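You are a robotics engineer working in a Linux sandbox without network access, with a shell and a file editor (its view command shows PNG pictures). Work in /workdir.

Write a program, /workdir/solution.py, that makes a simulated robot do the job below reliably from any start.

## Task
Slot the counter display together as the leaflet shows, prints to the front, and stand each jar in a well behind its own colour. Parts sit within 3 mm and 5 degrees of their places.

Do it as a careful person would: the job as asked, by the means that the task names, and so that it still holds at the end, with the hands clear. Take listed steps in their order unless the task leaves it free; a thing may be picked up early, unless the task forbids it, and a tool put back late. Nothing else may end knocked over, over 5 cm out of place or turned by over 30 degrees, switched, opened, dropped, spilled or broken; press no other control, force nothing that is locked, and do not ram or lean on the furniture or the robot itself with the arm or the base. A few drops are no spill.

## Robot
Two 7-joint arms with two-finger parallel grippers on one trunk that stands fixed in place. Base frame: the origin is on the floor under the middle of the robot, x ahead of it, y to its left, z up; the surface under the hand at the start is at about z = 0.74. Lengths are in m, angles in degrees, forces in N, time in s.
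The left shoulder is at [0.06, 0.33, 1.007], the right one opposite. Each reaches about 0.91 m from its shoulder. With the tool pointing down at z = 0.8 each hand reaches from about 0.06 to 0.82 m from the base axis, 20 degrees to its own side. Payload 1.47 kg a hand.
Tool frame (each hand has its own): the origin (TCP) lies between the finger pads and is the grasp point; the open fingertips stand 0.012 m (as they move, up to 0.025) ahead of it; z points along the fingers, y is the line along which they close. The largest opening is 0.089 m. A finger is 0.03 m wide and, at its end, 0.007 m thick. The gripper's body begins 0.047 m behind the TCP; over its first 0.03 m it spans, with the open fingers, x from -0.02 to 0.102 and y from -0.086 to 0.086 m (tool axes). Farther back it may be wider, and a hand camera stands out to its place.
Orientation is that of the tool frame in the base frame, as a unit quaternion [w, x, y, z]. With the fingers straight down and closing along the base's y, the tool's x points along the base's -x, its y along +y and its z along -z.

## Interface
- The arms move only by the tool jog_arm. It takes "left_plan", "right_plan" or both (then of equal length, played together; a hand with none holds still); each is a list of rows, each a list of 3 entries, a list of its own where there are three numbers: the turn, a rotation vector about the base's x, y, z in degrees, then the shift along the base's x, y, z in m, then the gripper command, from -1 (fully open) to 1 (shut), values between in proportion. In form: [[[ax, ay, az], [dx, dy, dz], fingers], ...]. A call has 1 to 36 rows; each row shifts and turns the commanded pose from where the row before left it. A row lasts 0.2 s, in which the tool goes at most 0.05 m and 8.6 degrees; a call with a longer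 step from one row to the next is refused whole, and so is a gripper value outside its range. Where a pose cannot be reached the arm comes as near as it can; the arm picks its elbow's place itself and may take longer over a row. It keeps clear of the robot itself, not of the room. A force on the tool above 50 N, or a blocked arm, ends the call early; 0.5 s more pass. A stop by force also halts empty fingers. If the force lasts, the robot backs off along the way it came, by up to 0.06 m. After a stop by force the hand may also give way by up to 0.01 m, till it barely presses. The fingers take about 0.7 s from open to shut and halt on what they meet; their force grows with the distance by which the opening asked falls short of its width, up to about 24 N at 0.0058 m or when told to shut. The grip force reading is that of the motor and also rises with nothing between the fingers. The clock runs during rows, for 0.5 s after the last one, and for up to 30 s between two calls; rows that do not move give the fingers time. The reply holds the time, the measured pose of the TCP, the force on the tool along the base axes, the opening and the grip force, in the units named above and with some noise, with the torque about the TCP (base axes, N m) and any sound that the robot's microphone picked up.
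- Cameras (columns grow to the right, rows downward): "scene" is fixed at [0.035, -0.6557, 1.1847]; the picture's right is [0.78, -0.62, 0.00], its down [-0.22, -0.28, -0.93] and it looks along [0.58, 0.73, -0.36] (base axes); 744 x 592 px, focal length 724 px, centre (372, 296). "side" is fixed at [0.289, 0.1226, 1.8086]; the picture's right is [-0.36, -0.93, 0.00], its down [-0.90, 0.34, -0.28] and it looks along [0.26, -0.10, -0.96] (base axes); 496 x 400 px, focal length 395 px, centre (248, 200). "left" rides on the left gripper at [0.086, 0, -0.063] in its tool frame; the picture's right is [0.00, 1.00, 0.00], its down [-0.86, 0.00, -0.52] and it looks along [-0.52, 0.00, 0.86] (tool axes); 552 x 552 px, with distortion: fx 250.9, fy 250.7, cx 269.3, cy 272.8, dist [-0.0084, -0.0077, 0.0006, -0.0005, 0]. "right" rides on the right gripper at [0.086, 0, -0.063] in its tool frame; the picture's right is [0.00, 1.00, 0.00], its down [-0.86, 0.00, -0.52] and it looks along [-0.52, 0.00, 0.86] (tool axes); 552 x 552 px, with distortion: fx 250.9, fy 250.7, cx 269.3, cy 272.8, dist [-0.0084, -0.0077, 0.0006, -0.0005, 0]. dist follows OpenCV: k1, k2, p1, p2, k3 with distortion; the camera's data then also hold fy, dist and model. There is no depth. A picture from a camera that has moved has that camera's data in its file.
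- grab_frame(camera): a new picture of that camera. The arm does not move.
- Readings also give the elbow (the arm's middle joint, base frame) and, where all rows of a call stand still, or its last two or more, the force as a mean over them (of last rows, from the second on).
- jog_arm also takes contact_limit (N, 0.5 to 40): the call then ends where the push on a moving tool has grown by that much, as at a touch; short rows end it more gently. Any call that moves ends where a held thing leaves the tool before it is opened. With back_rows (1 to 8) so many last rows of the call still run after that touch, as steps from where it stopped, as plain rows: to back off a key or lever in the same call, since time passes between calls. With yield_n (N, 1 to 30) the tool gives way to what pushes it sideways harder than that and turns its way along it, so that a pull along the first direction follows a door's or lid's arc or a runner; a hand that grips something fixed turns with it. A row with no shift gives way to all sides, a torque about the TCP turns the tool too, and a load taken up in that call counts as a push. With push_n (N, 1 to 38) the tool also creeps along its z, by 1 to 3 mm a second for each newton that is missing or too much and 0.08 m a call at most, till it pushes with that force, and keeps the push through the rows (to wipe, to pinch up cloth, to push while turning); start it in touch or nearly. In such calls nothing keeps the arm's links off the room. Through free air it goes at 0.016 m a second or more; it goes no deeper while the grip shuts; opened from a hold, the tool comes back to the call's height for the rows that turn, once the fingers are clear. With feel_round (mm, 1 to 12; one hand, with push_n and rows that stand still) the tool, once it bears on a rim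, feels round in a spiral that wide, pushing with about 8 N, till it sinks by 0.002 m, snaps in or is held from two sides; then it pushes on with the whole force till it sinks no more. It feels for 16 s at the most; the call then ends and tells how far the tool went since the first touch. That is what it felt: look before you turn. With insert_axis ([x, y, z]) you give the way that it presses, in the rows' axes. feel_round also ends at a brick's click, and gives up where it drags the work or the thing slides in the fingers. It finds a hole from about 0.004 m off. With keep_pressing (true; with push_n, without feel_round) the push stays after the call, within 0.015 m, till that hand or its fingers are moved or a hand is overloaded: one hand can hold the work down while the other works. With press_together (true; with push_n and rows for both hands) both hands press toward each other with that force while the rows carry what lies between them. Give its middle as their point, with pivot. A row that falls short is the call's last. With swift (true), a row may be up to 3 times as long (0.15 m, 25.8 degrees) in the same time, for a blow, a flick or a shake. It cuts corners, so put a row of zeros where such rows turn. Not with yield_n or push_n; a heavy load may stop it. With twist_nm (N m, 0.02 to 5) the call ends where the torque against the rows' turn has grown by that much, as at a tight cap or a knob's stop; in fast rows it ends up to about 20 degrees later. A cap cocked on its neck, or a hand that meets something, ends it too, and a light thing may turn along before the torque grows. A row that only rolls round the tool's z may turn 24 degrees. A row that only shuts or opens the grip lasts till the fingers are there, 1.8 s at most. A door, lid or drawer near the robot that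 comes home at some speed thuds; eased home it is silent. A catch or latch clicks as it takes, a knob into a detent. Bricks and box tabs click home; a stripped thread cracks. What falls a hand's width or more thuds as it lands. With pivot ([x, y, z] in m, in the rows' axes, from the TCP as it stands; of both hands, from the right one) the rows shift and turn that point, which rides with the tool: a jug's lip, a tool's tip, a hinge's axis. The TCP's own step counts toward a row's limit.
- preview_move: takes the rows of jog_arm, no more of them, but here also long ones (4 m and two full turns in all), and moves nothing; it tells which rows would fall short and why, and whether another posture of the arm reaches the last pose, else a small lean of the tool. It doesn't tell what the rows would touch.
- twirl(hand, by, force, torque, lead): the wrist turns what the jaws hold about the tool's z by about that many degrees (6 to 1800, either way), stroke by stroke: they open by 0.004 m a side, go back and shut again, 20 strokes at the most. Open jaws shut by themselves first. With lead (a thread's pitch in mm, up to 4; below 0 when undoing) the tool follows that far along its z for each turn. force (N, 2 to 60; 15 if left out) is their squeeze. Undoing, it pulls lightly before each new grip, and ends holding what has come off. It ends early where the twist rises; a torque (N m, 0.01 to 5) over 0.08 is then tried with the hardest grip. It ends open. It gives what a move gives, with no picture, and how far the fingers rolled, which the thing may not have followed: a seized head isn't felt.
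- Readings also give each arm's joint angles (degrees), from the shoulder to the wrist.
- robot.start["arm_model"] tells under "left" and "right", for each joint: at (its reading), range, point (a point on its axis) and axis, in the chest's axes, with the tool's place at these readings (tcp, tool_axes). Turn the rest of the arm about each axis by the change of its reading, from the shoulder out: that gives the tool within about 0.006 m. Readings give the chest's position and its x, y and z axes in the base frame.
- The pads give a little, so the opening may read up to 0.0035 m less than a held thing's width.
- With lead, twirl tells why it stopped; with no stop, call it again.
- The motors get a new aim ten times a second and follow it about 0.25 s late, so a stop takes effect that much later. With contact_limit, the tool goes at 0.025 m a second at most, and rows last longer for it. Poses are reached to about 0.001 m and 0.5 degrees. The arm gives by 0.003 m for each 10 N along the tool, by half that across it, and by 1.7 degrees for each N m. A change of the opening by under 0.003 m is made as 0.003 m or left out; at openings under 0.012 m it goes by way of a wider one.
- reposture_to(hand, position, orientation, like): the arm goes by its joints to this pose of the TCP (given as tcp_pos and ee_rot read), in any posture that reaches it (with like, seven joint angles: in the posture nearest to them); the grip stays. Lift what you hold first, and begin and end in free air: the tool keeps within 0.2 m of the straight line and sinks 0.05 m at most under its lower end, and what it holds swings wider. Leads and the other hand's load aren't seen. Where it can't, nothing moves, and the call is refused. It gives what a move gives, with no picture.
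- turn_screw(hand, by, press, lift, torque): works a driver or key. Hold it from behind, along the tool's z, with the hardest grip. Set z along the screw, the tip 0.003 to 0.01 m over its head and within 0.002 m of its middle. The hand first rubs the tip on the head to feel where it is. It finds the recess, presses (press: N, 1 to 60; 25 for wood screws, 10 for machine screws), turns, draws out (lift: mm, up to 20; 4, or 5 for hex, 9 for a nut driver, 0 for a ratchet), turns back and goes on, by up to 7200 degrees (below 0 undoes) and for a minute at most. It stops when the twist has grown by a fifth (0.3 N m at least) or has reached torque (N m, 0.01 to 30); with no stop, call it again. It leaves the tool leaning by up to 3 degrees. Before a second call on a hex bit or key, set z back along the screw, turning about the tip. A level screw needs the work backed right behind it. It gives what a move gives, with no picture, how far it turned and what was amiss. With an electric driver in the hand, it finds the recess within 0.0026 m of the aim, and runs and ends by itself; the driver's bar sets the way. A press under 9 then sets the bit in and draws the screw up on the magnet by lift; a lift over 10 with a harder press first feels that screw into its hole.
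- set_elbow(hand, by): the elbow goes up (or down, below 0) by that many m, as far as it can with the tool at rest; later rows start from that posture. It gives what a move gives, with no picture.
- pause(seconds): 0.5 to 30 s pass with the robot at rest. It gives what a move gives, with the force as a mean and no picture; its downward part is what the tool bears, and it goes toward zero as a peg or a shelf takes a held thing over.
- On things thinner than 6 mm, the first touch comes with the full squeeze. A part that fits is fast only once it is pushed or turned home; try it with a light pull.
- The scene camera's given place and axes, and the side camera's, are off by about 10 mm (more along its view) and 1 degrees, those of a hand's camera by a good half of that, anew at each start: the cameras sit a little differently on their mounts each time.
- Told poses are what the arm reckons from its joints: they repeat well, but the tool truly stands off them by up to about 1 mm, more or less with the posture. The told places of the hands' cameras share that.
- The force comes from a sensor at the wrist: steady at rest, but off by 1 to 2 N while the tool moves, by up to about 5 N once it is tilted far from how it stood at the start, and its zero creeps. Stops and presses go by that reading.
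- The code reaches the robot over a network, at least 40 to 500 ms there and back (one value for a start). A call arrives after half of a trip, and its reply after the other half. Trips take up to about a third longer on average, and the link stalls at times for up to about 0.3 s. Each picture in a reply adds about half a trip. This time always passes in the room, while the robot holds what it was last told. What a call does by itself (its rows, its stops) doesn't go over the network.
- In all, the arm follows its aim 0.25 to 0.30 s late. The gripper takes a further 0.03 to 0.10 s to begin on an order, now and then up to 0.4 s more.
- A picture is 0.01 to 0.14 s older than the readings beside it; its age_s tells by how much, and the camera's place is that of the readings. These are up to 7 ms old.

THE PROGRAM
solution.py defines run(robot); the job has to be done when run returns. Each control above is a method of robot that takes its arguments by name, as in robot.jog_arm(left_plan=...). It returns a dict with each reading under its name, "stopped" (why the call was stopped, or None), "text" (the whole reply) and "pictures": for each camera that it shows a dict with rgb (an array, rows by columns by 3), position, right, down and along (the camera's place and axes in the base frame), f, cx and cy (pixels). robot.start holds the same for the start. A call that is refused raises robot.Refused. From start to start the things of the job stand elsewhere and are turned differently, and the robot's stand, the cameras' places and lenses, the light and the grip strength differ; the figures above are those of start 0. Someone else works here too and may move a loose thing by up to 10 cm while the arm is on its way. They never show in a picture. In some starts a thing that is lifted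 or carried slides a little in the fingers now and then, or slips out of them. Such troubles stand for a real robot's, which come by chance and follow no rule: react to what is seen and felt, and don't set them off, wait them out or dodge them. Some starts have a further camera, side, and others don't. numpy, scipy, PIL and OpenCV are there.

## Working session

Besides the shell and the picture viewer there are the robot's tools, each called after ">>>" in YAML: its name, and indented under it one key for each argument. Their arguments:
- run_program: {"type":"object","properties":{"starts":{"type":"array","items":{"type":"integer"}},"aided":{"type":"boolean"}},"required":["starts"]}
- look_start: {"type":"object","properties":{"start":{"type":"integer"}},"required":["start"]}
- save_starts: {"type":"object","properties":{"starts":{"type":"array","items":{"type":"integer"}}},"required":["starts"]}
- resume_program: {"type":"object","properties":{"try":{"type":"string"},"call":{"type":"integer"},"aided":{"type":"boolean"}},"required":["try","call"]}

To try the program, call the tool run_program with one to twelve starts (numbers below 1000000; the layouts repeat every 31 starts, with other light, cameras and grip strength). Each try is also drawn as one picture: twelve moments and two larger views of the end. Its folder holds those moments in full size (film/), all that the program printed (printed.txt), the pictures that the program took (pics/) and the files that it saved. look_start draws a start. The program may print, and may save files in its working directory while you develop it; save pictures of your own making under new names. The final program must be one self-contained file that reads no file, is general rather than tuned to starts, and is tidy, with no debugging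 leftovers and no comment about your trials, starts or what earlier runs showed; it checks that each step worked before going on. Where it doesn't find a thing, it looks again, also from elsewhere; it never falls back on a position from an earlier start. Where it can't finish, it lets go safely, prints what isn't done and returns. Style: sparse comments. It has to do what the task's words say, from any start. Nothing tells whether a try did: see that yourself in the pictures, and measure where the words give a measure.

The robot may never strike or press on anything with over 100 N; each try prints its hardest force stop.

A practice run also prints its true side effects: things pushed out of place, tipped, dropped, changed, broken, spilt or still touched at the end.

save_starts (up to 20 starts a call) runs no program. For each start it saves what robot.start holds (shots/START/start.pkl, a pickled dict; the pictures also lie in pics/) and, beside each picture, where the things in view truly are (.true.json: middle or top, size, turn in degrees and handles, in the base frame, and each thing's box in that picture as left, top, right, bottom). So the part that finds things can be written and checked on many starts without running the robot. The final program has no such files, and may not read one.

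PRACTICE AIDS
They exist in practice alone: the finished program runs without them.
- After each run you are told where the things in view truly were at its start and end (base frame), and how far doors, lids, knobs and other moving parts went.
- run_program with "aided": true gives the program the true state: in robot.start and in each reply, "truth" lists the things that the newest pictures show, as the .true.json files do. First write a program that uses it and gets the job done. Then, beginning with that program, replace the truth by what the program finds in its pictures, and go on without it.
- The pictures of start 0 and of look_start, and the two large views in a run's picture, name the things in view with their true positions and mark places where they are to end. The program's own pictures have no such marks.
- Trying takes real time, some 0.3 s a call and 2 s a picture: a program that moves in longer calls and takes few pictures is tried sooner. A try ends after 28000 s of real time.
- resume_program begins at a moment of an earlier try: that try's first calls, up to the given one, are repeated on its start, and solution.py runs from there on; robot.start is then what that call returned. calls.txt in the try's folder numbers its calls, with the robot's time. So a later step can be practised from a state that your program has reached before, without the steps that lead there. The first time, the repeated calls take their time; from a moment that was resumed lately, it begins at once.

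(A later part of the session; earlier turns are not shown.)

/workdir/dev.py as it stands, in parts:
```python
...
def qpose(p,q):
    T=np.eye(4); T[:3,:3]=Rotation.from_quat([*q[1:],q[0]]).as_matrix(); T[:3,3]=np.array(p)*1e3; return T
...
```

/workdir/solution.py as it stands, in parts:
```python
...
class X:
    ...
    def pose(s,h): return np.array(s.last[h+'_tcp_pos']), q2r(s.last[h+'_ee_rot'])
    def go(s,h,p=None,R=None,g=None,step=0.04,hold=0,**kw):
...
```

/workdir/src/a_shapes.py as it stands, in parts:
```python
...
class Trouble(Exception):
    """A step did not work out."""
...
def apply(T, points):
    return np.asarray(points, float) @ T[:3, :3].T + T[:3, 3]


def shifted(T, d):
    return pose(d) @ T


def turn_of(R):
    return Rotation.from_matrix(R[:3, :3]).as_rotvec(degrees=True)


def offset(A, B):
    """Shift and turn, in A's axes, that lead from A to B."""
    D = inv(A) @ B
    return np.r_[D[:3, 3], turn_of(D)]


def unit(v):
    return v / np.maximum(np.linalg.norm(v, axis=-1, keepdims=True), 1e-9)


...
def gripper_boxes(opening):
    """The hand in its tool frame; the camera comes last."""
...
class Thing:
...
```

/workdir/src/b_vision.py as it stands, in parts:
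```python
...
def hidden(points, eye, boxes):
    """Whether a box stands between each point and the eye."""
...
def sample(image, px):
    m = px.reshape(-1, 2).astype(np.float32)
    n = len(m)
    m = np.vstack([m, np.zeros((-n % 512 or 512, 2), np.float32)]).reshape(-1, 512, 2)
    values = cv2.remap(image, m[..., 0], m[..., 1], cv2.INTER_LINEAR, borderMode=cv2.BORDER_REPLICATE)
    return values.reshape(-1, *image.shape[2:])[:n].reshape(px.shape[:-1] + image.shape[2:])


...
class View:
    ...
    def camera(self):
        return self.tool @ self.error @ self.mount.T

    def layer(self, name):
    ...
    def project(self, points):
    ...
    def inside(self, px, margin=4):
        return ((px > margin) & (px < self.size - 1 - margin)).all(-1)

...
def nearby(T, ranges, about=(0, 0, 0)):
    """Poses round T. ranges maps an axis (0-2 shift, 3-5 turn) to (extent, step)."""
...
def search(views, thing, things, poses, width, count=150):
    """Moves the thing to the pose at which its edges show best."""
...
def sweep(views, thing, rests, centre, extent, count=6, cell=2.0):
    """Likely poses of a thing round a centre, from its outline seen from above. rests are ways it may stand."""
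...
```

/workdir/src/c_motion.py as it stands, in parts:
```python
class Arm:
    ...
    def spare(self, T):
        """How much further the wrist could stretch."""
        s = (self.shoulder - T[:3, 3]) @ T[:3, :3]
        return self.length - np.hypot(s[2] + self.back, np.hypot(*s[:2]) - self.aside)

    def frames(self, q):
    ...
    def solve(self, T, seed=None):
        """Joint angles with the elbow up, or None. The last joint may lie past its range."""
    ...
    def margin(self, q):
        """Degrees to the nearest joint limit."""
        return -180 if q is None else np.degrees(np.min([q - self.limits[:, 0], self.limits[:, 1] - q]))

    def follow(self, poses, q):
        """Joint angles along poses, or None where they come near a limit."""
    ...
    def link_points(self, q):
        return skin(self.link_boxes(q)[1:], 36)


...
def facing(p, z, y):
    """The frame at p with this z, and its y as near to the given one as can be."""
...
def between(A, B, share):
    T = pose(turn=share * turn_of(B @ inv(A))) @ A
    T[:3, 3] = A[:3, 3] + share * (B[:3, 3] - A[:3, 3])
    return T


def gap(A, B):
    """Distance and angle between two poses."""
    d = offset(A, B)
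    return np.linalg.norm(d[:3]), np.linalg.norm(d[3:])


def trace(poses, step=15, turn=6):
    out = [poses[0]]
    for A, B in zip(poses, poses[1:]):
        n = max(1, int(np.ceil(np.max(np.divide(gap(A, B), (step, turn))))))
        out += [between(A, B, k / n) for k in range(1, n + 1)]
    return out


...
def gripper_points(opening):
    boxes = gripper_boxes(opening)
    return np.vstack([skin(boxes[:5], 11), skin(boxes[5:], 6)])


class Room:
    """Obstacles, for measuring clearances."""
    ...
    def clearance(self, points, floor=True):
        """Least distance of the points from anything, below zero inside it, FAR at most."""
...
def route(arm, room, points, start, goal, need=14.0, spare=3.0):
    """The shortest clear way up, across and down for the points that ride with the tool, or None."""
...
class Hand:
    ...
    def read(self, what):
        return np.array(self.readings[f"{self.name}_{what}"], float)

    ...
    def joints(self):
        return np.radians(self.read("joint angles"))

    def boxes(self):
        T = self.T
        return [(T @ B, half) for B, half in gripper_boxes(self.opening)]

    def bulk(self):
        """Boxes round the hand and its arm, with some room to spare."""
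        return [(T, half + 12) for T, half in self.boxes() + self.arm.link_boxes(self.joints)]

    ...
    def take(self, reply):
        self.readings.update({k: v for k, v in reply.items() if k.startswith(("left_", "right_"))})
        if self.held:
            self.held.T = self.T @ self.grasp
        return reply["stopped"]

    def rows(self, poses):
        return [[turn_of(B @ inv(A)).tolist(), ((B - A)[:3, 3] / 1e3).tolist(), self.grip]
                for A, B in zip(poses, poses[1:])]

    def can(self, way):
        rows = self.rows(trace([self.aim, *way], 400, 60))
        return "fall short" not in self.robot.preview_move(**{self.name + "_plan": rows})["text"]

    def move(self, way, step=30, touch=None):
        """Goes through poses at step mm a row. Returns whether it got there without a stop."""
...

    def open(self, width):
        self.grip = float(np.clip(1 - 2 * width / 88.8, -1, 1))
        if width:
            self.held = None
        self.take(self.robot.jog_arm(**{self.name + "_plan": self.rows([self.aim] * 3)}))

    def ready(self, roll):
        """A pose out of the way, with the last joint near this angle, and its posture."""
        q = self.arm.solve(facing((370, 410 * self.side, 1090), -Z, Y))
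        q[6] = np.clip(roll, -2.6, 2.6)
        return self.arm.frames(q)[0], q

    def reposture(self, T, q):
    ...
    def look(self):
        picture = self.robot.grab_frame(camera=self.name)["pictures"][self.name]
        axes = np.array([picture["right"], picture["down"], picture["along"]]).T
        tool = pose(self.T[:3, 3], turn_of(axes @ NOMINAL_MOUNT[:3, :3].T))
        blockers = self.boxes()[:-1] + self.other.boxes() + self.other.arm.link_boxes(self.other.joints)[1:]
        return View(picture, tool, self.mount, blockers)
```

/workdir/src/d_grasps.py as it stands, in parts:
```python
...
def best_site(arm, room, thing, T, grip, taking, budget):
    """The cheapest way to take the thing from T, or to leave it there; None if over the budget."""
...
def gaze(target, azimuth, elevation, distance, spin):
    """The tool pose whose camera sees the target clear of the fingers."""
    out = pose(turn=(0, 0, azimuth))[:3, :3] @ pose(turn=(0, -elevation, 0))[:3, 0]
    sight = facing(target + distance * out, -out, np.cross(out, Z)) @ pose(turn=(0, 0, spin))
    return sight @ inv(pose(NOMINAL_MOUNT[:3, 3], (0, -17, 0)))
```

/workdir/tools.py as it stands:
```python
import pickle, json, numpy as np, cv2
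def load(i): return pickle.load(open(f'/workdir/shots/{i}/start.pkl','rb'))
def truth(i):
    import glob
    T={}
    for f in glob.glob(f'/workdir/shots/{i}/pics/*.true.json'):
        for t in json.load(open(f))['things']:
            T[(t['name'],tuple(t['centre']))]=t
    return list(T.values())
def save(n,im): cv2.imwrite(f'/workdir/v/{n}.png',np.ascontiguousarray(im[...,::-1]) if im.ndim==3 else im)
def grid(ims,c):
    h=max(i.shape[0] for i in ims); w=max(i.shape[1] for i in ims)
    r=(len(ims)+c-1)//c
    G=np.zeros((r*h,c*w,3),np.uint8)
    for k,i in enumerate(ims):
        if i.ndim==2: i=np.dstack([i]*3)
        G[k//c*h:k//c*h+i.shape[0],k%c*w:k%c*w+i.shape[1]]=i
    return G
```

```bash
cd /workdir; cat > src/e_cell.py <<'E'


TABLE = 740.0
# How far a thing may be off its estimate, in its own axes: standing loose, and once it is in the display
LOOSE = {"base": (9, 9, 9, 0.3, 0.3, 3), "side": (3, 2, 0.7, 2, 0.3, 1), "deck": (4, 4, 0.7, 0.3, 0.3, 2),
         "jar": (4, 4, 0.7, 0.2, 0.2, 0), **dict.fromkeys(("back", "riser", "front", "header"), (2, 3, 0.7, 0.3, 2, 1))}
FITTED = {"base": None, "side": (0.4, 0.3, 0.2, 1, 0.1, 0.2), "deck": (0.5, 0.7, 0.3, 0.2, 0.3, 0.2),
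          "jar": (0.7, 0.7, 0.5, 0.3, 0.3, 0), **dict.fromkeys(("back", "riser", "front", "header"), (0.4, 0.6, 0.3, 0.2, 1, 0.2))}
ARM_ERROR = (0.5, 0.5, 0.5, 0.12, 0.12, 0.12)
PARTS = [("back", None), ("header", None), ("riser", None), ("front", None)] + 2 * [("side", None), ("deck", None)]
PARTS += 2 * [("jar", colour) for colour in HUES]


def overlaps(thing, things):
    points = np.vstack([thing.shape.points, [T[:3, 3] for T, _ in thing.shape.boxes]])
    return Room(things).clearance(apply(thing.T, points)) < -1


def showing(views, thing):
    centre = apply(thing.T, thing.shape.points.mean(0))
    return [v for v in views if v.inside(v.project(centre), -20) and np.linalg.norm(v.camera[:3, 3] - centre) < 560]


def recognise(kind, colour, views, things, rests, centre, extent, count=1):
    """Things of a kind that show round a centre and are not among the known ones, the clearest first."""
    found = []
    for T in sweep(views, Thing(kind, np.eye(4), colour), rests, centre, extent, 3 + 2 * count):
        thing = Thing(kind, T, colour)
        seen = showing(views, thing)
        length = 0 if kind == "side" else 1
        ranges = {0: (5, 1), 1: (5, 1)} if kind == "jar" else {length: (24, 1.5), 1 - length: (4, 1), 5: (2, 1)}
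        if search(seen, thing, things, nearby(T, ranges), 1.8, 100) > 0.2 and not overlaps(thing, things):
            share, points = fit(seen, {thing: LOOSE[kind]}, things)[thing]
            if share > 0.4 and points > 30:
                found.append((share, thing))
    kept = []
    for _, thing in sorted(found, key=lambda pair: -pair[0]):
        if not overlaps(thing, things + kept):
            kept.append(thing)
    return kept[:count]


def label_colours(front, views, things):
    """The colours printed on the front board, in the order of the wells."""
    strength = np.zeros((len(WELLS), len(HUES)))
    blockers = [b for thing in things for b in thing.boxes()]
    for view, (i, y) in itertools.product(views, enumerate(WELLS)):
        P = apply(front.T, [(-3, y + dy, z) for dy in range(-18, 19, 4) for z in range(14, 32, 3)])
        px = view.project(P)
        px = px[view.inside(px) & ~hidden(P, view.camera[:3, 3], blockers + view.hands)]
        strength[i] += [sample(view.layer(colour), px).sum() for colour in HUES]
    order = max(itertools.permutations(range(len(HUES))), key=lambda p: strength[range(len(WELLS)), p].sum())
    if (strength.argmax(1) != order).any():
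        raise Trouble("the colours on the front board can't be read")
    return [list(HUES)[k] for k in order]


class Cell:
    """Both hands, and what is known of the things round them."""

    def __init__(self, robot):
        readings = dict(robot.start)
        self.hands = left, right = [Hand(robot, name, readings) for name in ("left", "right")]
        left.other, right.other = right, left
        self.base, self.things, self.fixtures = None, [], []
        self.floor = TABLE + 190

    def room(self, without=None, boxes=()):
        return Room([t for t in self.things if t is not without], [*self.fixtures, *boxes], self.floor)

    def way(self, hand, start, joints, goal):
        """A clear way that the joints can follow, or None."""
        room = self.room(hand.held, hand.other.bulk())
        if Room(boxes=hand.other.bulk()).clearance(apply(goal, hand.points())) < 5:
            return None
        way = route(hand.arm, room, hand.points(), start, goal)
        postures = way is not None and hand.arm.follow(trace([start, *way], 50, 15), joints)
        if postures and all(room.clearance(hand.arm.link_points(q)) > 0 for q in postures[1:]):
            return way
        return None

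    def glide(self, hand, goal):
        way = self.way(hand, hand.aim, hand.joints, goal)
        if way is None or way and not hand.can(way):
            return False
        if not hand.move(way):
            raise Trouble(f"the {hand.name} hand was stopped on its way")
        return True

    def park(self, hand):
        if not hand.held:
            hand.open(13, wait=False)
        goals = [hand.ready(share * hand.joints[6])[0] for share in (1, 0.6, 0)]
        if gap(hand.T, goals[0])[0] > 20 and not any(self.glide(hand, goal) for goal in goals):
            raise Trouble(f"the {hand.name} hand finds no way out")

    def travel(self, hand, goal):
        """Goes there directly, or by way of a fresh posture. Returns whether there was a way."""
        if abs(hand.joints[2]) < 0.8 and self.glide(hand, goal):
            return True
        q = hand.arm.solve(goal)
        if hand.arm.margin(q) < 4 or self.way(hand, *hand.ready(q[6]), goal) is None:
            return False
        self.park(hand)
        return hand.reposture(*hand.ready(q[6])) and self.glide(hand, goal)

    def withdraw(self, hand, height):
        """Takes the open fingers off a thing, the way that leaves most room."""
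        room = self.room()

        def merit(way):
            steps = trace([hand.aim, *way], 5)[1:]
            return min(min(room.clearance(apply(T, hand.points())), hand.arm.spare(T) + 2) for T in steps)

        back = -hand.aim[:3, 2]
        ways = [[shifted(hand.aim, height * unit(Z + k * back) / max(0.6, unit(Z + k * back)[2]))] for k in (0, 1, 9)]
        hand.move(max(ways, key=lambda way: round(merit(way))), 5, touch=8)

    def fits(self, hand, T, room):
        q = hand.arm.solve(T) if hand.arm.spare(T) > 10 else None
        return (hand.arm.margin(q) > 12 and room.clearance(apply(T, gripper_points(13))) > 16
                and room.clearance(hand.arm.link_points(q)) > 10)

    def glance(self, hand, target, swing, elevation, spin, distance=360):
        """Views of the target from the front, swung toward the hand's side: one, or none if it can't be had."""
        room = self.room(boxes=hand.other.bulk())
        for higher, further, turn in itertools.product((0, 10, 20), (0, 40), (spin, 180)):
            T = gaze(target, 180 - hand.side * swing, min(85, elevation + higher), distance + further, hand.side * turn)
            if self.fits(hand, T, room) and self.travel(hand, T):
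                return [hand.look()]
        return []

    def calibrate(self, hand):
        """Finds the base and, from several views of it, how the camera sits on the hand."""
        rests = [pose((0, 0, TABLE + BASE_THICK + dz), (0, 0, a)) for dz in (0, 10, 20) for a in range(-9, 10, 3)]
        for x, y in ((600, 60), (650, -100), (650, 220), (500, 60)):
            if self.base:
                break
            views = self.glance(hand, np.array([x, y, TABLE]), 15, 62, 180, 400)
            for self.base in views and recognise("base", None, views, [], rests, (x, y), (220, 260)):
                self.things.append(self.base)
        if not self.base:
            raise Trouble("the base is not to be seen")
        views = []
        for angles in ((10, 55, 180), (55, 55, 180), (30, 75, 90), (0, 55, 90), (30, 60, 270)):
            for view in self.glance(hand, self.base.T[:3, 3], *angles, 340):
                seen = Thing("base", self.base.T)
                for extent, step, width in ((30, 3, 3), (4, 1, 1.5)):
                    search([view], seen, [], nearby(seen.T, dict.fromkeys(range(3), (extent, step))), width, 100)
                if fit([view], {seen: (5, 5, 5, 1, 1, 1)}, [])[seen][0] > 0.4:
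                    view.error = inv(view.tool) @ self.base.T @ inv(seen.T) @ view.tool
                    views.append(view)
            fit(views, {self.base: LOOSE["base"]}, [], (3, 1.5), ARM_ERROR, [hand.mount], {hand.mount: NOMINAL_MOUNT})
        if len(views) < 3:
            raise Trouble(f"the {hand.name} camera can't be set by the base")
        return views

    def rests(self, kind, turn):
        yaws = [0] if kind == "jar" else range(-turn, turn + 1, 3)
        return [self.base.T @ pose((0, 0, -BASE_THICK), (0, 0, a)) @ pose() for a in yaws]

    def survey(self):
        """Finds the base and every part. Returns the colours on the front board."""
        for hand in self.hands:
            hand.open(13, wait=False)
            hand.move([shifted(hand.T, max(1, 1080 - hand.T[2, 3]) * Z)])
            hand.reposture(*hand.ready(0))
        views = []
        for hand in self.hands:
            views += self.calibrate(hand)
            behind = self.base.T @ pose((130, 0, -BASE_THICK), (0, 15, 0))
            self.fixtures = [box((0, 120), (-550, 550), (0, 250), behind)]
            for angles in ((0, 75, 180), (35, 55, 180), (-10, 50, 180)):
                views += self.glance(hand, apply(self.base.T, (-40, 290 * hand.side, 0)), *angles)
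            self.park(hand)
        for offer in ((-120, 420), (0, 150), (-200, 100), (0, 450), None):
            missing = self.take_stock(views)
            if not missing:
                break
            if offer is None:
                raise Trouble(f"not found: {missing}")
            for hand in self.hands:
                views += self.glance(hand, apply(self.base.T, (offer[0], offer[1] * hand.side, 0)), 20, 65, 180)
                self.park(hand)
        mounts = [hand.mount for hand in self.hands]
        fit(views, {t: LOOSE[t.kind] for t in self.things}, self.things, (2.5, 1.5), ARM_ERROR, mounts,
            dict.fromkeys(mounts, NOMINAL_MOUNT))
        self.floor = self.base.T[2, 3] - BASE_THICK
        for thing in self.things:
            if thing.kind not in ("base", "deck", "jar"):
                size = (-66, 66), (-12, 12)
                self.fixtures.append(box(*(size if thing.kind == "side" else size[::-1]), (0, 12), thing.T))
        return label_colours(next(t for t in self.things if t.kind == "front"), views, self.things)

    def take_stock(self, views):
        """Adds the parts that show in the views. Returns those still missing."""
        missing = []
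        for kind, colour in dict.fromkeys(PARTS):
            count = PARTS.count((kind, colour)) - sum((t.kind, t.colour) == (kind, colour) for t in self.things)
            if count:
                rests = [shifted(T, -T[:3, 3] * (1, 1, 0)) for T in self.rests(kind, 24 if kind == "deck" else 6)]
                found = recognise(kind, colour, views, self.things, rests, apply(self.base.T, (-60, 0, 0)), (210, 480), count)
                self.things += found
                missing += [colour or kind] * (count - len(found))
        return missing
E
cat > src/f_job.py <<'E'


Step = namedtuple("Step", "name kind colour seat")
NUDGES = [(0, 0), (0, 0), (0.7, 0.7), (-0.7, -0.7), (0.7, -0.7), (-0.7, 0.7), (1.4, 0), (-1.4, 0), (0, 1.4), (0, -1.4)]


def misfit(thing, seat):
    """How far the thing stands beside its seat, and over it, at the worst point."""
    yaw = np.degrees(np.arctan2(*(inv(seat) @ thing.T)[1::-1, 0]))
    seat = seat @ pose(turn=(0, 0, {"jar": yaw, "deck": 180 * round(yaw / 180)}.get(thing.kind, 0)))
    d = apply(thing.T, thing.shape.points) - apply(seat, thing.shape.points)
    return np.linalg.norm(d[:, :2], axis=1).max(), d[:, 2].max()


class Job(Cell):
    def __init__(self, robot):
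        super().__init__(robot)
        self.done = {}

    def steps(self, colours):
        def in_groove(y):
            return lambda: self.base.T @ pose((0, y, -GROOVE_DEPTH))

        def across(u, engaged, bottom):
            def seat():
                a, b = (apply(self.done[name].T, (u, 0, engaged)) for name in ("left side board", "right side board"))
                return facing((a + b) / 2, self.base.T[:3, 2], a - b) @ pose((0, 0, bottom - engaged))
            return seat

        def on(name, p):
            def seat():
                T = self.done[name].T
                return facing(T[:3, 3], T[:3, 2], T[:3, 1] * np.sign(T[:3, 1] @ self.base.T[:3, 1])) @ pose(p)
            return seat

        steps = [Step("left side board", "side", None, in_groove(SPAN)),
                 Step("right side board", "side", None, in_groove(-SPAN)),
                 Step("lower deck", "deck", None, across(-38.5, 54, 44)),
                 Step("upper deck", "deck", None, across(35, 99, 89)),
                 Step("back board", "back", None, across(68, 70, GROOVE_DEPTH)),
                 Step("riser", "riser", None, across(2, 70, GROOVE_DEPTH)),
                 Step("front board", "front", None, across(-70.5, 36, GROOVE_DEPTH)),
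                 Step("header", "header", None, on("back board", (0, 0, 137.5)))]
        return steps + [Step(f"{colour} jar in the {deck}", "jar", colour, on(deck, (0, y, DECK_THICK - WELL_DEPTH)))
                        for deck in ("upper deck", "lower deck") for y, colour in zip(WELLS, colours)]

    def confirm(self, hand, thing):
        """Whether the thing still stands under the hand; its place is brought up to date."""
        views, before = [hand.look()], thing.T
        across = int(HANDLING[thing.kind].closing[1])
        ranges = {"jar": {0: (6, 1), 1: (6, 1)}, "deck": {0: (5, 1), 1: (5, 1), 5: (2, 1)}}
        search(views, thing, self.things, nearby(before, ranges.get(thing.kind, {across: (1, 1), 4 - across: (4, 0.5)})), 2)
        share, points = fit(views, {thing: LOOSE[thing.kind]}, self.things, priors={thing: before})[thing]
        if share < 0.4 or points < 15:
            thing.T = before
            return False
        return True

    def seek(self, thing):
        """Looks for a thing that is not where it was, from more and more places."""
        hand = self.hands[int(thing.T[1, 3] < 0)]
        self.park(hand.other)
        others, views = [t for t in self.things if t is not thing], []
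        rests = [shifted(T, -T[:3, 3] * (1, 1, 0)) for T in self.rests(thing.kind, 45 if thing.kind == "deck" else 6)]
        for angles in ((0, 70, 180), (35, 55, 180), (-25, 55, 180), (70, 60, 180), (0, 45, 180)):
            views += self.glance(hand, thing.T[:3, 3], *angles, 330)
            for found in len(views) > 1 and recognise(thing.kind, thing.colour, views, others, rests, thing.T[:2, 3], (160, 160)) or ():
                thing.T = found.T
                return
        raise Trouble(f"the {thing.kind} is not to be seen")

    def fetch(self, step):
        """Picks up a thing for this step and returns the plan for it."""
        for _ in range(5):
            things = [t for t in self.things if (t.kind, t.colour) == (step.kind, step.colour) and not t.placed]
            plan = best_plan(self.hands, [(t, self.room(t)) for t in things], step.seat())
            if plan is None:
                raise Trouble("no grip fits")
            hand, thing = plan.hand, plan.thing
            tool, above = plan.take.stance @ plan.grip.tool, plan.grip.depth + APPROACH
            self.park(hand.other)
            if not self.travel(hand, shifted(thing.T @ tool, above * Z)):
                raise Trouble("no way there")
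            hand.open(plan.take.opening)
            if self.confirm(hand, thing):
                way = [shifted(thing.T @ tool, above * Z), thing.T @ tool]
                if hand.move(way, 4, touch=6) and self.confirm(hand, thing):
                    hand.open(0)
                    if abs(hand.opening - HANDLING[step.kind].width) < 3.6:
                        hand.held, hand.grasp = thing, inv(plan.grip.tool)
                        if not hand.move([shifted(hand.aim, 20 * Z)], 4):
                            raise Trouble("it does not lift")
                        return plan
                    hand.open(plan.take.opening)
                self.withdraw(hand, above)
            self.seek(thing)
        raise Trouble("it could not be gripped")

    def post(self, hand, thing, seat):
        """Brings the free hand to where its camera sees the thing go in, face on."""
        worker = hand.other
        low = shifted(seat, HANDLING[thing.kind].mouth * Z)
        points = apply(low, thing.shape.points[::len(thing.shape.points) // 40])
        target, drop = points.mean(0), seat[:3, 3] - thing.T[:3, 3]
        lowered = [(shifted(T, drop), half) for T, half in worker.bulk()]
        room = self.room(boxes=worker.bulk() + lowered)
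        blockers = [b for t in self.things if t is not thing for b in t.boxes()]
        blockers += [(low @ inv(worker.grasp) @ T, half) for T, half in gripper_boxes(worker.opening)]
        options = []
        for azimuth, elevation, distance, spin in itertools.product(range(60, 301, 15), (28, 42, 56), (230, 290), (0, 90, 180, 270)):
            T = gaze(target, azimuth, elevation, distance, spin)
            sight = unit(target - apply(T, NOMINAL_MOUNT[:3, 3]))
            if hand.arm.spare(T) > 10:
                options.append((4 * (1 - abs(sight @ worker.T[:3, 1])) + distance / 120 + 0.3 * (spin != 180), T))
        ranked = []
        for cost, T in sorted(options, key=lambda option: option[0]):
            if len(ranked) < 14 and self.fits(hand, T, room):
                own = [(T @ B, half) for B, half in gripper_boxes(13)[:-1]]
                ranked.append((cost + 4 * hidden(points, apply(T, NOMINAL_MOUNT[:3, 3]), blockers + own).mean(), T))
        if not any(self.travel(hand, T) for _, T in sorted(ranked, key=lambda option: option[0])):
            raise Trouble("there is no place to watch from")

    def measure(self, hand, thing, slack, poses):
        """Finds the thing and what it goes into in the pictures of both hands."""
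        views = [hand.look(), hand.other.look()]
        targets = {t: FITTED[t.kind] for t in self.things if t is self.base or t.placed and t.kind != "jar"}
        before = thing.T
        search(views, thing, self.things, poses, 2)
        share, points = fit(views, {**targets, thing: slack}, self.things, (3.5, 2, 1.5), ARM_ERROR, priors={thing: before})[thing]
        return share > 0.4 and points > 30

    def gauge(self, hand):
        """Measures how the thing sits in the fingers."""
        thing = hand.held
        slack = (4, 0.7, 4, 0.6, 3, 0.6) if HANDLING[thing.kind].closing[1] else (0.7, 4, 4, 3, 0.6, 0.6)
        poses = nearby(hand.T, {0: (12, 2), 2: (12, 2), 4: (8, 1)}, (0, 0, 15)) @ hand.grasp
        if hand.opening < HANDLING[thing.kind].width - 3.6 or not self.measure(hand, thing, slack, poses):
            raise Trouble("it is not seen in the hand")
        hand.grasp = inv(hand.T) @ thing.T

    def insert(self, plan, step):
        """Lines the held thing up over its seat, lets it in as far as the fingers can go, and lets go."""
        hand, thing, how, site = plan.hand, plan.thing, HANDLING[step.kind], plan.put

        def goal(rise, nudge=(0, 0)):
            return shifted(step.seat() @ site.stance, (*nudge, rise))

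        def tool(rise, nudge=(0, 0)):
            return goal(rise, nudge) @ inv(hand.grasp)

        high = next((h for h in (how.hover + 24, how.hover + 12) if hand.arm.spare(tool(h)) > 8), how.hover)
        if not self.travel(hand, tool(high)):
            raise Trouble("no way to its place")
        self.post(hand.other, thing, goal(0))
        self.gauge(hand)
        site = best_site(hand.arm, self.room(thing), thing, step.seat(), Grip(0, inv(hand.grasp), 0), False, 30) or site
        hand.move([tool(high), tool(how.hover)], 6)
        for nudge in NUDGES:
            for _ in range(4):
                hand.move([tool(how.mouth + 5, nudge)], 3, touch=5)
                self.gauge(hand)
                beside, over = misfit(thing, goal(how.mouth + 5, nudge))
                if beside < 1.5 and abs(over) < 2:
                    break
            hand.move([tool(how.mouth + 3, nudge), tool(site.rise - 0.5 * (site.rise == 0), nudge)], 1.2, touch=5)
            self.gauge(hand)
            beside, over = misfit(thing, goal(0))
            if over < min(site.rise + 3, how.mouth - 2.5) and beside < 3:
                hand.open(site.opening)
                self.withdraw(hand, plan.grip.depth + APPROACH - 6)
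                return
            hand.move([shifted(hand.aim, (how.mouth + 5 - min(over, how.mouth)) * Z)], 3)
        raise Trouble("it does not go in")

    def settle(self, plan, step):
        """Checks that the thing sits home."""
        hand, thing = plan.hand, plan.thing
        released = thing.T
        poses = np.array([between(released, shifted(released, -h * Z), 1) for h in np.arange(0, plan.put.rise + 3)])
        seen = self.measure(hand, thing, (1.5, 1.5, 3, 1.5, 1.5, 0.7), poses)
        beside, over = misfit(thing, step.seat())
        if not seen or beside > 3 or over > 1.5:
            raise Trouble("it does not sit right")

    def do(self, step):
        plan = self.fetch(step)
        self.insert(plan, step)
        self.settle(plan, step)
        plan.thing.placed = True
        self.done[step.name] = plan.thing


def run(robot):
    job = Job(robot)
    for step in job.steps(job.survey()):
        job.do(step)
    for hand in job.hands:
        job.park(hand)
E
python3 - <<'E'
p='/workdir/src/c_motion.py'; s=open(p).read()
s=s.replace('''    def open(self, width):
        self.grip = float(np.clip(1 - 2 * width / 88.8, -1, 1))
        if width:
            self.held = None
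        self.take(self.robot.jog_arm(**{self.name + "_plan": self.rows([self.aim] * 3)}))
''','''    def open(self, width, wait=True):
        self.grip = float(np.clip(1 - 2 * width / 88.8, -1, 1))
        if width:
            self.held = None
        if wait:
            self.take(self.robot.jog_arm(**{self.name + "_plan": self.rows([self.aim] * 3)}))
''')
open(p,'w').write(s)
E
sed -i 's/\[a-e\]_/[a-f]_/' dev.py
cat > harness.py <<'E'


# ---- dev harness (not part of the final program) ----
import pickle as _pickle, time as _time, os as _os, traceback as _tb, json as _json
np.set_printoptions(precision=1, suppress=True, linewidth=200)
_CFG = _json.load(open("/workdir/cfg.json")) if _os.path.exists("/workdir/cfg.json") else {}
_S = dict(calls=0, t0=_time.time(), pics=0, job=None, rt=0)
_log = open("log.txt", "w", buffering=1)


def L(*a):
    print("[%d %.0fs]" % (_S["calls"], _S["rt"]), *a, file=_log)


class _Spy:
    def __init__(self, robot):
        self._r = robot

    def __getattr__(self, name):
        f = getattr(self._r, name)
        if name in ("start", "Refused"):
            return f

        def call(**k):
            _S["calls"] += 1
            try:
                r = f(**k)
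            except Exception as e:
                L("  REFUSED", name, str(e)[:200])
                raise
            _S["rt"] = r.get("time_s", _S["rt"])
            _S["last"] = r
            if name == "preview_move":
                if "fall short" in r["text"]:
                    L("  preview:", r["text"][:300].replace("\n", " "))
            elif name != "grab_frame":
                h = k.get("hand") or ("left" if "left_plan" in k else "right")
                sound = [l for l in r["text"].split("\n") if "sound" in l.lower() or "heard" in l.lower()]
                L("  %s %s n%d%s" % (name[:3], h[0], len(k.get(h + "_plan", [])), " c%g" % k["contact_limit"] if "contact_limit" in k else ""),
                  np.array(r[h + "_tcp_pos"]) * 1e3, "F", np.array(r[h + "_wrist_force"]), "w%.1f" % (r[h + "_opening"] * 1e3),
                  "J3 %d J7 %d" % (r[h + "_joint angles"][2], r[h + "_joint angles"][6]), r["stopped"] or "", *sound)
            return r
        return call


def _wrap(cls, name, show=lambda a, r: ""):
    f = getattr(cls, name)

    def g(*a, **k):
        t = _time.process_time()
        r = f(*a, **k)
        L(name, show(a, r), "cpu %.1f" % (_time.process_time() - t))
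        return r
    setattr(cls, name, g)


def _p(T):
    return np.r_[T[:3, 3], turn_of(T)]


_look = Hand.look


def _look2(self):
    v = _look(self)
    _S["pics"] += 1
    v.id = _S["calls"]
    cv2.imwrite("v%d.png" % v.id, np.clip(v.rgb, 0, 255).astype(np.uint8)[..., ::-1])
    v.truth = _S["last"].get("truth")
    return v


Hand.look = _look2
_fit = fit


def fit(views, targets, things, *a, **k):
    before = {t: t.T for t in targets}
    r = _fit(views, targets, things, *a, **k)
    if len(views) <= 2 and _S.get("surveyed") or len(targets) > 10:
        L("   fit", [v.id for v in views], "; ".join("%s %.2f/%d %s" % (t.colour or t.kind, *r[t], offset(before[t], t.T) if targets[t] is not None and (not t.placed or np.abs(offset(before[t], t.T)).max() > 0.45) else "") for t in targets),
          "err", *[_p(v.error) for v in views[:2] if np.abs(_p(v.error)).max() > 0])
    if len(views) <= 2 and _S.get("surveyed") or len(targets) > 10:
        _pickle.dump(dict(views=[dict(id=v.id, tool=v.tool, mount=v.mount.T, error=v.error, hands=v.hands, f=v.f, centre=v.centre, dist=v.dist, truth=v.truth) for v in views],
                          things=[(t.kind, t.colour, t.T, t.placed, t in targets) for t in {*things, *targets}]), open("fit%d.pkl" % _S["calls"], "wb"))
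    return r


_misfit = misfit


def misfit(thing, seat):
    r = _misfit(thing, seat)
    L("   misfit %.1f %.1f" % r, offset(seat, thing.T), "at", _p(thing.T))
    return r


_best_plan = best_plan


def best_plan(*a, **k):
    t = _time.process_time()
    p = _best_plan(*a, **k)
    if p:
        L("plan %s c%.1f tip" % (p.hand.name, p.cost), apply(p.grip.tool, (0, 0, 24.7)), "z", p.grip.tool[:3, 2], "take w%d" % p.take.opening, turn_of(p.take.stance),
          "put h%.1f" % p.put.rise, turn_of(p.put.stance), "thing", _p(p.thing.T), "cpu %.1f" % (_time.process_time() - t))
    return p


_wrap(Cell, "calibrate", lambda a, r: "%s n%d mount %s base %s" % (a[1].name, len(r), offset(NOMINAL_MOUNT, a[1].mount.T), _p(a[0].base.T)))
_wrap(Cell, "take_stock", lambda a, r: str(r))
_wrap(Cell, "travel", lambda a, r: "%s %s" % (a[1].name, r))
_wrap(Job, "post", lambda a, r: "eye %s" % (apply(a[1].T, NOMINAL_MOUNT[:3, 3]) - a[3][:3, 3]))
_wrap(Job, "seek", lambda a, r: "%s" % _p(a[1].T))
_wrap(Job, "gauge", lambda a, r: "grasp %s" % _p(inv(a[1].grasp)))
_do, _survey, _run = Job.do, Job.survey, run


def _dump(job):
    _pickle.dump(dict(things=[(t.kind, t.colour, t.T, t.placed) for t in job.things], done={k: job.things.index(t) for k, t in job.done.items()},
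                      fixtures=job.fixtures, floor=job.floor, colours=_S["colours"], calls=_S["calls"],
                      hands=[(h.mount.T, h.aim, h.grip) for h in job.hands]), open("state%d.pkl" % len(job.done), "wb"))


def _survey2(self):
    _S["job"] = self
    if _CFG.get("resume"):
        s = _pickle.load(open(_CFG["resume"], "rb"))
        for kind, colour, T, placed in s["things"]:
            self.things.append(Thing(kind, T, colour))
            self.things[-1].placed = placed
        self.base, self.fixtures, self.floor = self.things[0], s["fixtures"], s["floor"]
        self.done = {k: self.things[i] for k, i in s["done"].items()}
        for h, (m, aim, grip) in zip(self.hands, s["hands"]):
            h.mount.T, h.aim, h.grip = m, aim, grip
        _S["calls"], _S["colours"] = s["calls"], s["colours"]
    else:
        _S["colours"] = _survey(self)
        L("survey", _S["colours"], *[offset(NOMINAL_MOUNT, h.mount.T) for h in self.hands])
        for t in self.things:
            L("  ", t.kind, t.colour or "", _p(t.T))
    _S["surveyed"] = True
    return _S["colours"]


def _do2(self, step):
    if step.name in self.done:
        return
    _dump(self)
    if len(self.done) >= _CFG.get("stop", 99):
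        raise SystemExit
    L("STEP", len(self.done), step.name, "real %.0f" % (_time.time() - _S["t0"]))
    print("step", len(self.done), "call", _S["calls"], end="; ")
    return _do(self, step)


Job.survey, Job.do = _survey2, _do2


def run(robot):
    try:
        _run(_Spy(robot))
    except SystemExit:
        pass
    except Exception:
        L(_tb.format_exc())
        print(_tb.format_exc()[-700:])
    L("END real %.0f cpu %.0f pics %d" % (_time.time() - _S["t0"], _time.process_time(), _S["pics"]))
    if _S["job"] and _S["job"].things:
        _pickle.dump([(t.kind, t.colour, t.T, t.placed) for t in _S["job"].things], open("end.pkl", "wb"))
E
cat > build.sh <<'E'
#!/bin/bash
cd /workdir
cat src/[a-z]_*.py > solution.py
[ "$1" = dev ] && cat harness.py >> solution.py
python3 -c "import solution" && rm -f log.txt
E
chmod +x build.sh; echo '{"stop":0}' > cfg.json; ./build.sh dev
```

```text
(no output)
```

>>> run_program:
  starts: [0]

```text
start 0: the program ran to its end; ended at 38 s after 19 calls; force stops 0; side effects: none; picture: runs/008_start0/film.png
truly, at the start (base frame, m): stepped side board middle [0.623, -0.107, 0.816], turned -90.0 degrees; stepped side board middle [0.623, -0.155, 0.816], turned -90.0 degrees; jar deck middle [0.467, 0.35, 0.756], turned -90.0 degrees; jar deck middle [0.467, 0.065, 0.756], turned -90.0 degrees; low front board middle [0.535, 0.35, 0.771], turned -90.0 degrees; riser board middle [0.646, 0.35, 0.793], turned -90.0 degrees; tall back board middle [0.702, 0.35, 0.831], turned -90.0 degrees; header sign middle [0.59, 0.35, 0.794], turned -90.0 degrees; pine bath salts jar middle [0.69, -0.229, 0.777], turned -142.0 degrees; lemon bath salts jar middle [0.54, -0.3, 0.777], turned -77.0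 degrees; rose bath salts jar middle [0.47, -0.14, 0.777], turned -100.0 degrees; lake bath salts jar middle [0.68, -0.3, 0.777], turned -73.0 degrees; pine bath salts jar middle [0.554, -0.235, 0.777], turned -119.0 degrees; lemon bath salts jar middle [0.61, -0.3, 0.777], turned -69.0 degrees; rose bath salts jar middle [0.61, -0.22, 0.777], turned -92.0 degrees; lake bath salts jar middle [0.47, -0.26, 0.777], turned -115.0 degrees
truly, at the end (base frame, m): stepped side board middle [0.623, -0.107, 0.816], turned -90.0 degrees; stepped side board middle [0.623, -0.155, 0.816], turned -90.0 degrees; jar deck middle [0.467, 0.35, 0.756], turned -90.0 degrees; jar deck middle [0.467, 0.065, 0.756], turned -90.0 degrees; low front board middle [0.535, 0.35, 0.771], turned -90.0 degrees; riser board middle [0.646, 0.35, 0.793], turned -90.0 degrees; tall back board middle [0.702, 0.35, 0.831], turned -90.0 degrees; header sign middle [0.59, 0.35, 0.794], turned -90.0 degrees; pine bath salts jar middle [0.69, -0.229, 0.777], turned -142.0 degrees; lemon bath salts jar middle [0.54, -0.3, 0.777], turned -77.0 degrees; rose bath salts jar middle [0.47, -0.14, 0.777], turned -100.0 degrees; lake bath salts jar middle [0.68, -0.3, 0.777], turned -73.0 degrees; pine bath salts jar middle [0.554, -0.235, 0.777], turned -119.0 degrees; lemon bath salts jar middle [0.61, -0.3, 0.777], turned -69.0 degrees; rose bath salts jar middle [0.61, -0.22, 0.777], turned -92.0 degrees; lake bath salts jar middle [0.47, -0.26, 0.777], turned -115.0 degrees
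~~~^^^^^^
  File "solution.py", line 1387, in g
    r = f(*a, **k)
  File "solution.py", line 1079, in calibrate
    for view in self.glance(hand, self.base.T[:3, 3], *angles, 340):
                ~~~~~~~~~~~^^^^^^^^^^^^^^^^^^^^^^^^^^^^^^^^^^^^^^^^
  File "solution.py", line 1062, in glance
    if self.fits(hand, T, room) and self.travel(hand, T):
                                    ~~~~~~~~~~~^^^^^^^^^
  File "solution.py", line 1387, in g
    r = f(*a, **k)
  File "solution.py", line 1037, in travel
    self.park(hand)
    ~~~~~~~~~^^^^^^
  File "solution.py", line 1028, in park
    raise Trouble(f"the {hand.name} hand finds no way out")
<run_path>.Trouble: the left hand finds no way out
```

```bash
cd /workdir; head -30 runs/008_start0/log.txt | cut -c1-260; wc -l solution.py
```

```text
[1 2s]   jog l n1 [ 363.7  144.6 1095.1] F [-0.2 -0.2 -0.1] w12.9 J3 -19 J7 -140 
[2 6s]   rep l n0 [ 369.8  410.  1090.2] F [-0.2 -0.1 -0.1] w12.9 J3 0 J7 0 
[3 7s]   jog r n2 [ 410.6 -213.  1080.3] F [-0.2  0.2 -0.2] w12.9 J3 -36 J7 -146 
[4 11s]   rep r n0 [ 370.  -410.4 1090.1] F [-0.2  0.2 -0.3] w12.9 J3 0 J7 0 
[6 15s]   jog l n11 [402.9 113.  987.5] F [-2.8  0.3 -1.1] w12.9 J3 35 J7 13 
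[6 15s] travel left True cpu 0.0
[9 19s]   jog l n2 [399.8 109.6 978.4] F [-3.4  0.2 -1.3] w12.9 J3 49 J7 24 
[9 19s] travel left True cpu 0.0
[12 24s]   jog l n11 [ 369.8  410.5 1090.8] F [-0.3 -0.4  0. ] w12.9 J3 6 J7 20 
[13 28s]   rep l n0 [ 370.4  409.9 1090.2] F [-0.1 -0.1  0. ] w12.9 J3 -1 J7 -109 
[15 31s]   jog l n9 [490.9 252.5 978.7] F [-2.9  1.2 -2.6] w12.9 J3 -6 J7 -108 
[15 31s] travel left True cpu 0.1
[18 37s]   jog l n16 [ 532.    43.9 1019.4] F [-1.2 -0.1  0.4] w12.9 J3 86 J7 74 
[18 37s] travel left True cpu 0.0
[19 37s] Traceback (most recent call last):
  File "solution.py", line 1498, in run
    _run(_Spy(robot))
    ~~~~^^^^^^^^^^^^^
  File "solution.py", line 1333, in run
    for step in job.steps(job.survey()):
                          ~~~~~~~~~~^^
  File "solution.py", line 1474, in _survey2
    _S["colours"] = _survey(self)
                    ~~~~~~~^^^^^^
  File "solution.py", line 1103, in survey
    views += self.calibrate(hand)
             ~~~~~~~~~~~~~~^^^^^^
  File "solution.py", line 1387, in g
    r = f(*a, **k)
  File "solution.py", line 1079, in calibrate
1506 solution.py
```

```bash
cd /workdir; python3 - <<'E'
p='/workdir/harness.py'; s=open(p).read()
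s=s.replace('''"J3 %d J7 %d" % (r[h + "_joint angles"][2], r[h + "_joint angles"][6]),''','''"sw %d J7 %d" % (_swivel(r, h), r[h + "_joint angles"][6]),''')
s=s.replace('''            _S["last"] = r
''','''            _S["last"] = r
            _pickle.dump((name, k, {a: b for a, b in r.items() if a != "pictures"}), _rec)
            _rec.flush()
''')
s=s.replace('''def L(*a):''','''_rec = open("rec.pkl", "wb")


def _swivel(r, h):
    hand = _S["job"].hands[h == "right"]
    P = hand.arm.frames(np.radians(r[h + "_joint angles"]))[1]
    u = unit(P[5] - P[1])
    side = unit(np.cross(Z, u))
    return hand.side * np.degrees(np.arctan2((P[3] - P[1]) @ side, (P[3] - P[1]) @ np.cross(u, side)))


def L(*a):''')
open(p,'w').write(s)
p='/workdir/src/e_cell.py'; s=open(p).read()
s=s.replace("all(room.clearance(hand.arm.link_points(q)) > 0 for q in postures[1:])","all(room.clearance(hand.arm.link_points(q), floor=False) > 0 for q in postures[1:])")
s=s.replace("if abs(hand.joints[2]) < 0.8 and self.glide(hand, goal):","if self.glide(hand, goal):")
open(p,'w').write(s)
E
./build.sh dev
```

```text
(no output)
```

>>> run_program:
  starts: [0]

```text
start 0: the program ran to its end; ended at 53 s after 31 calls; force stops 0; side effects: none; picture: runs/009_start0/film.png
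truly, at the start (base frame, m): stepped side board middle [0.623, -0.107, 0.816], turned -90.0 degrees; stepped side board middle [0.623, -0.155, 0.816], turned -90.0 degrees; jar deck middle [0.467, 0.35, 0.756], turned -90.0 degrees; jar deck middle [0.467, 0.065, 0.756], turned -90.0 degrees; low front board middle [0.535, 0.35, 0.771], turned -90.0 degrees; riser board middle [0.646, 0.35, 0.793], turned -90.0 degrees; tall back board middle [0.702, 0.35, 0.831], turned -90.0 degrees; header sign middle [0.59, 0.35, 0.794], turned -90.0 degrees; pine bath salts jar middle [0.69, -0.229, 0.777], turned -142.0 degrees; lemon bath salts jar middle [0.54, -0.3, 0.777], turned -77.0 degrees; rose bath salts jar middle [0.47, -0.14, 0.777], turned -100.0 degrees; lake bath salts jar middle [0.68, -0.3, 0.777], turned -73.0 degrees; pine bath salts jar middle [0.554, -0.235, 0.777], turned -119.0 degrees; lemon bath salts jar middle [0.61, -0.3, 0.777], turned -69.0 degrees; rose bath salts jar middle [0.61, -0.22, 0.777], turned -92.0 degrees; lake bath salts jar middle [0.47, -0.26, 0.777], turned -115.0 degrees
truly, at the end (base frame, m): stepped side board middle [0.623, -0.107, 0.816], turned -90.0 degrees; stepped side board middle [0.623, -0.155, 0.816], turned -90.0 degrees; jar deck middle [0.467, 0.35, 0.756], turned -90.0 degrees; jar deck middle [0.467, 0.065, 0.756], turned -90.0 degrees; low front board middle [0.535, 0.35, 0.771], turned -90.0 degrees; riser board middle [0.646, 0.35, 0.793], turned -90.0 degrees; tall back board middle [0.702, 0.35, 0.831], turned -90.0 degrees; header sign middle [0.59, 0.35, 0.794], turned -90.0 degrees; pine bath salts jar middle [0.69, -0.229, 0.777], turned -142.0 degrees; lemon bath salts jar middle [0.54,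 -0.3, 0.777], turned -77.0 degrees; rose bath salts jar middle [0.47, -0.14, 0.777], turned -100.0 degrees; lake bath salts jar middle [0.68, -0.3, 0.777], turned -73.0 degrees; pine bath salts jar middle [0.554, -0.235, 0.777], turned -119.0 degrees; lemon bath salts jar middle [0.61, -0.3, 0.777], turned -69.0 degrees; rose bath salts jar middle [0.61, -0.22, 0.777], turned -92.0 degrees; lake bath salts jar middle [0.47, -0.26, 0.777], turned -115.0 degrees
Traceback (most recent call last):
  File "solution.py", line 1511, in run
    _run(_Spy(robot))
    ~~~~^^^^^^^^^^^^^
  File "solution.py", line 1333, in run
    for step in job.steps(job.survey()):
                          ~~~~~~~~~~^^
  File "solution.py", line 1487, in _survey2
    _S["colours"] = _survey(self)
                    ~~~~~~~^^^^^^
  File "solution.py", line 1108, in survey
    self.park(hand)
    ~~~~~~~~~^^^^^^
  File "solution.py", line 1028, in park
    raise Trouble(f"the {hand.name} hand finds no way out")
<run_path>.Trouble: the left hand finds no way out
```

```bash
cd /workdir; cat runs/009_start0/log.txt | grep -v travel | cut -c1-230 | head -70
```

```text
[1 2s]   jog l n1 [ 363.7  144.6 1095.1] F [-0.2 -0.2 -0.1] w12.9 sw 13 J7 -140 
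[2 6s]   rep l n0 [ 369.8  410.  1090.2] F [-0.2 -0.1 -0.1] w12.9 sw 0 J7 0 
[3 7s]   jog r n2 [ 410.6 -213.  1080.3] F [-0.2  0.2 -0.2] w12.9 sw 23 J7 -146 
[4 11s]   rep r n0 [ 370.1 -409.6 1089.8] F [ 0.   0.2 -0.2] w12.9 sw 0 J7 0 
[6 15s]   jog l n11 [402.8 113.3 987.5] F [-3.1  0.2 -1.3] w12.9 sw -25 J7 13 
[9 18s]   jog l n2 [400.2 109.6 978. ] F [-3.4  0.2 -1. ] w12.9 sw -34 J7 24 
[12 22s]   jog l n6 [490.4 251.4 978.5] F [-2.7  0.5 -3. ] w12.9 sw 52 J7 -52 
[15 28s]   jog l n16 [ 530.4   43.2 1020. ] F [-1.2 -0.2  0.3] w12.9 sw 5 J7 114 
[18 33s]   jog l n9 [397.4  66.3 975.6] F [-3.4  0.1 -0.8] w12.9 sw -25 J7 89 
[21 39s]   jog l n16 [541.  184.7 991.9] F [-1.6  0.5 -1.7] w12.9 sw 11 J7 47 
[22 39s] calibrate left n5 mount [ 1.1 -2.5  3.7 -0.   0.4  0.1] base [619.5  65.6 770.9  -0.    0.    0.1] cpu 2.8
[24 45s]   jog l n16 [ 446.6  355.5 1020.7] F [-1.5 -0.2  0.2] w12.9 sw -18 J7 137 
[27 48s]   jog l n6 [387.8 488.8 993.6] F [-3.   0.1 -1.8] w12.9 sw 0 J7 48 
[30 52s]   jog l n7 [ 427.2  329.3 1008.2] F [-2.2 -0.1 -0.5] w12.9 sw -34 J7 141 
[31 52s] Traceback (most recent call last):
  File "solution.py", line 1511, in run
    _run(_Spy(robot))
    ~~~~^^^^^^^^^^^^^
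  File "solution.py", line 1333, in run
    for step in job.steps(job.survey()):
                          ~~~~~~~~~~^^
  File "solution.py", line 1487, in _survey2
    _S["colours"] = _survey(self)
                    ~~~~~~~^^^^^^
  File "solution.py", line 1108, in survey
    self.park(hand)
    ~~~~~~~~~^^^^^^
  File "solution.py", line 1028, in park
    raise Trouble(f"the {hand.name} hand finds no way out")
<run_path>.Trouble: the left hand finds no way out

[31 52s] END real 36 cpu 4 pics 9
```

```bash
cd /workdir; cat >> dev.py <<'E'
def records(run):
    out=[]; f=open(run+'/rec.pkl','rb')
    try:
        while True: out.append(pickle.load(f))
    except EOFError: return out
E
cat > /tmp/x.py <<'E'
import sys; sys.path.insert(0,'/workdir')
from dev import *
st=load(0); A=Arm(st['arm_model']['left'],np.array(st['chest position'])*1e3)
q=None
for n,k,r in records('/workdir/runs/009_start0'):
    if n in('jog_arm','reposture_to') and ('left_plan' in k or k.get('hand')=='left'):
        T=qpose(r['left_tcp_pos'],r['left_ee_rot']); u=A.solve(T)
        print(np.array(r['left_joint angles']).round(),np.degrees(u).round(),'elbow',np.array(r['left_elbow'])*1e3,'z',T[:3,2], r['time_s'])
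        qq=np.radians(r['left_joint angles'])
print(A.frames(qq)[1]); print(r['text'])
E
python3 /tmp/x.py
```

```text
[  57.  -25.  -20.  119.   -8.   85. -140.] [  31.  -23.   -0.  119.   -0.   85. -148.] elbow [  30.9  406.9 1292.9] z [ 0.  0. -1.] 1.6
[-14. -31.  -0. 125.  -0.  86.   0.] [-15. -30.   0. 125.   0.  86.  -0.] elbow [ -40.8  305.1 1286. ] z [ 0. -0. -1.] 5.6
[  7. -41.  35. 165.  16.  10.  13.] [ 26. -36.   5. 163. -42.  13.  55.] elbow [-102.9  319.2 1255.9] z [ 0.68 -0.18 -0.71] 14.9
[ -1. -44.  50. 168.  18.   0.  25.] [ 23. -35.   9. 162. -74.  13.  91.] elbow [-119.1  286.8 1240.9] z [ 0.77 -0.14 -0.62] 18.3
[ 66. -53. -71. 153. -12.  19. -52.] [  -6.  -19.   -0.  147.   70.   47. -110.] elbow [  16.1  555.  1197.2] z [ 0.45 -0.65 -0.61] 22.4
[ -6.   7.  47. 107. -28.  60. 114.] [ 39.   5.  -1. 107. -22.  57. 110.] elbow [ 135.   300.1 1294. ] z [ 0.36  0.13 -0.92] 28.3
[  3. -34.  43. 156. -47.  19.  90.] [ 49. -24.   2. 152. -73.  39. 106.] elbow [ -76.  301. 1270.] z [ 0.79  0.   -0.62] 32.8
[ -24.   20.   31.   94. -157.  -51.   47.] [   7.   -7.    1.  129.   41.   43. -143.] elbow [ 202.9  363.  1266.1] z [ 0.27 -0.49 -0.83] 38.8
[ -62.  -23.   38.  127. -143.  -46.  138.] [ -4. -41.  -0. 156.   4.  33.  -7.] elbow [  51.3  246.  1291.8] z [ 0.53  0.   -0.85] 44.8
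[ -56.    6.   -7.  129. -123.  -69.   49.] [ -54.  -26.    0.  148.   57.   70. -116.] elbow [ 100.9  399.9 1293. ] z [ 0.64 -0.45 -0.62] 48.4
[ -64.  -40.   41.  138. -132.  -44.  141.] [  2. -48.   0. 164. -16.  28.  24.] elbow [  20.1  171.9 1256.1] z [ 0.59  0.11 -0.8 ] 52.1
[[  60.    329.9  1007.  ]
 [  60.    329.9  1007.  ]
 [ -23.97  160.02 1230.48]
 [  20.19  172.18 1256.22]
 [ 318.65  356.44 1240.78]
 [ 318.65  356.44 1240.78]
 [ 338.44  312.03 1127.61]]
taken
```

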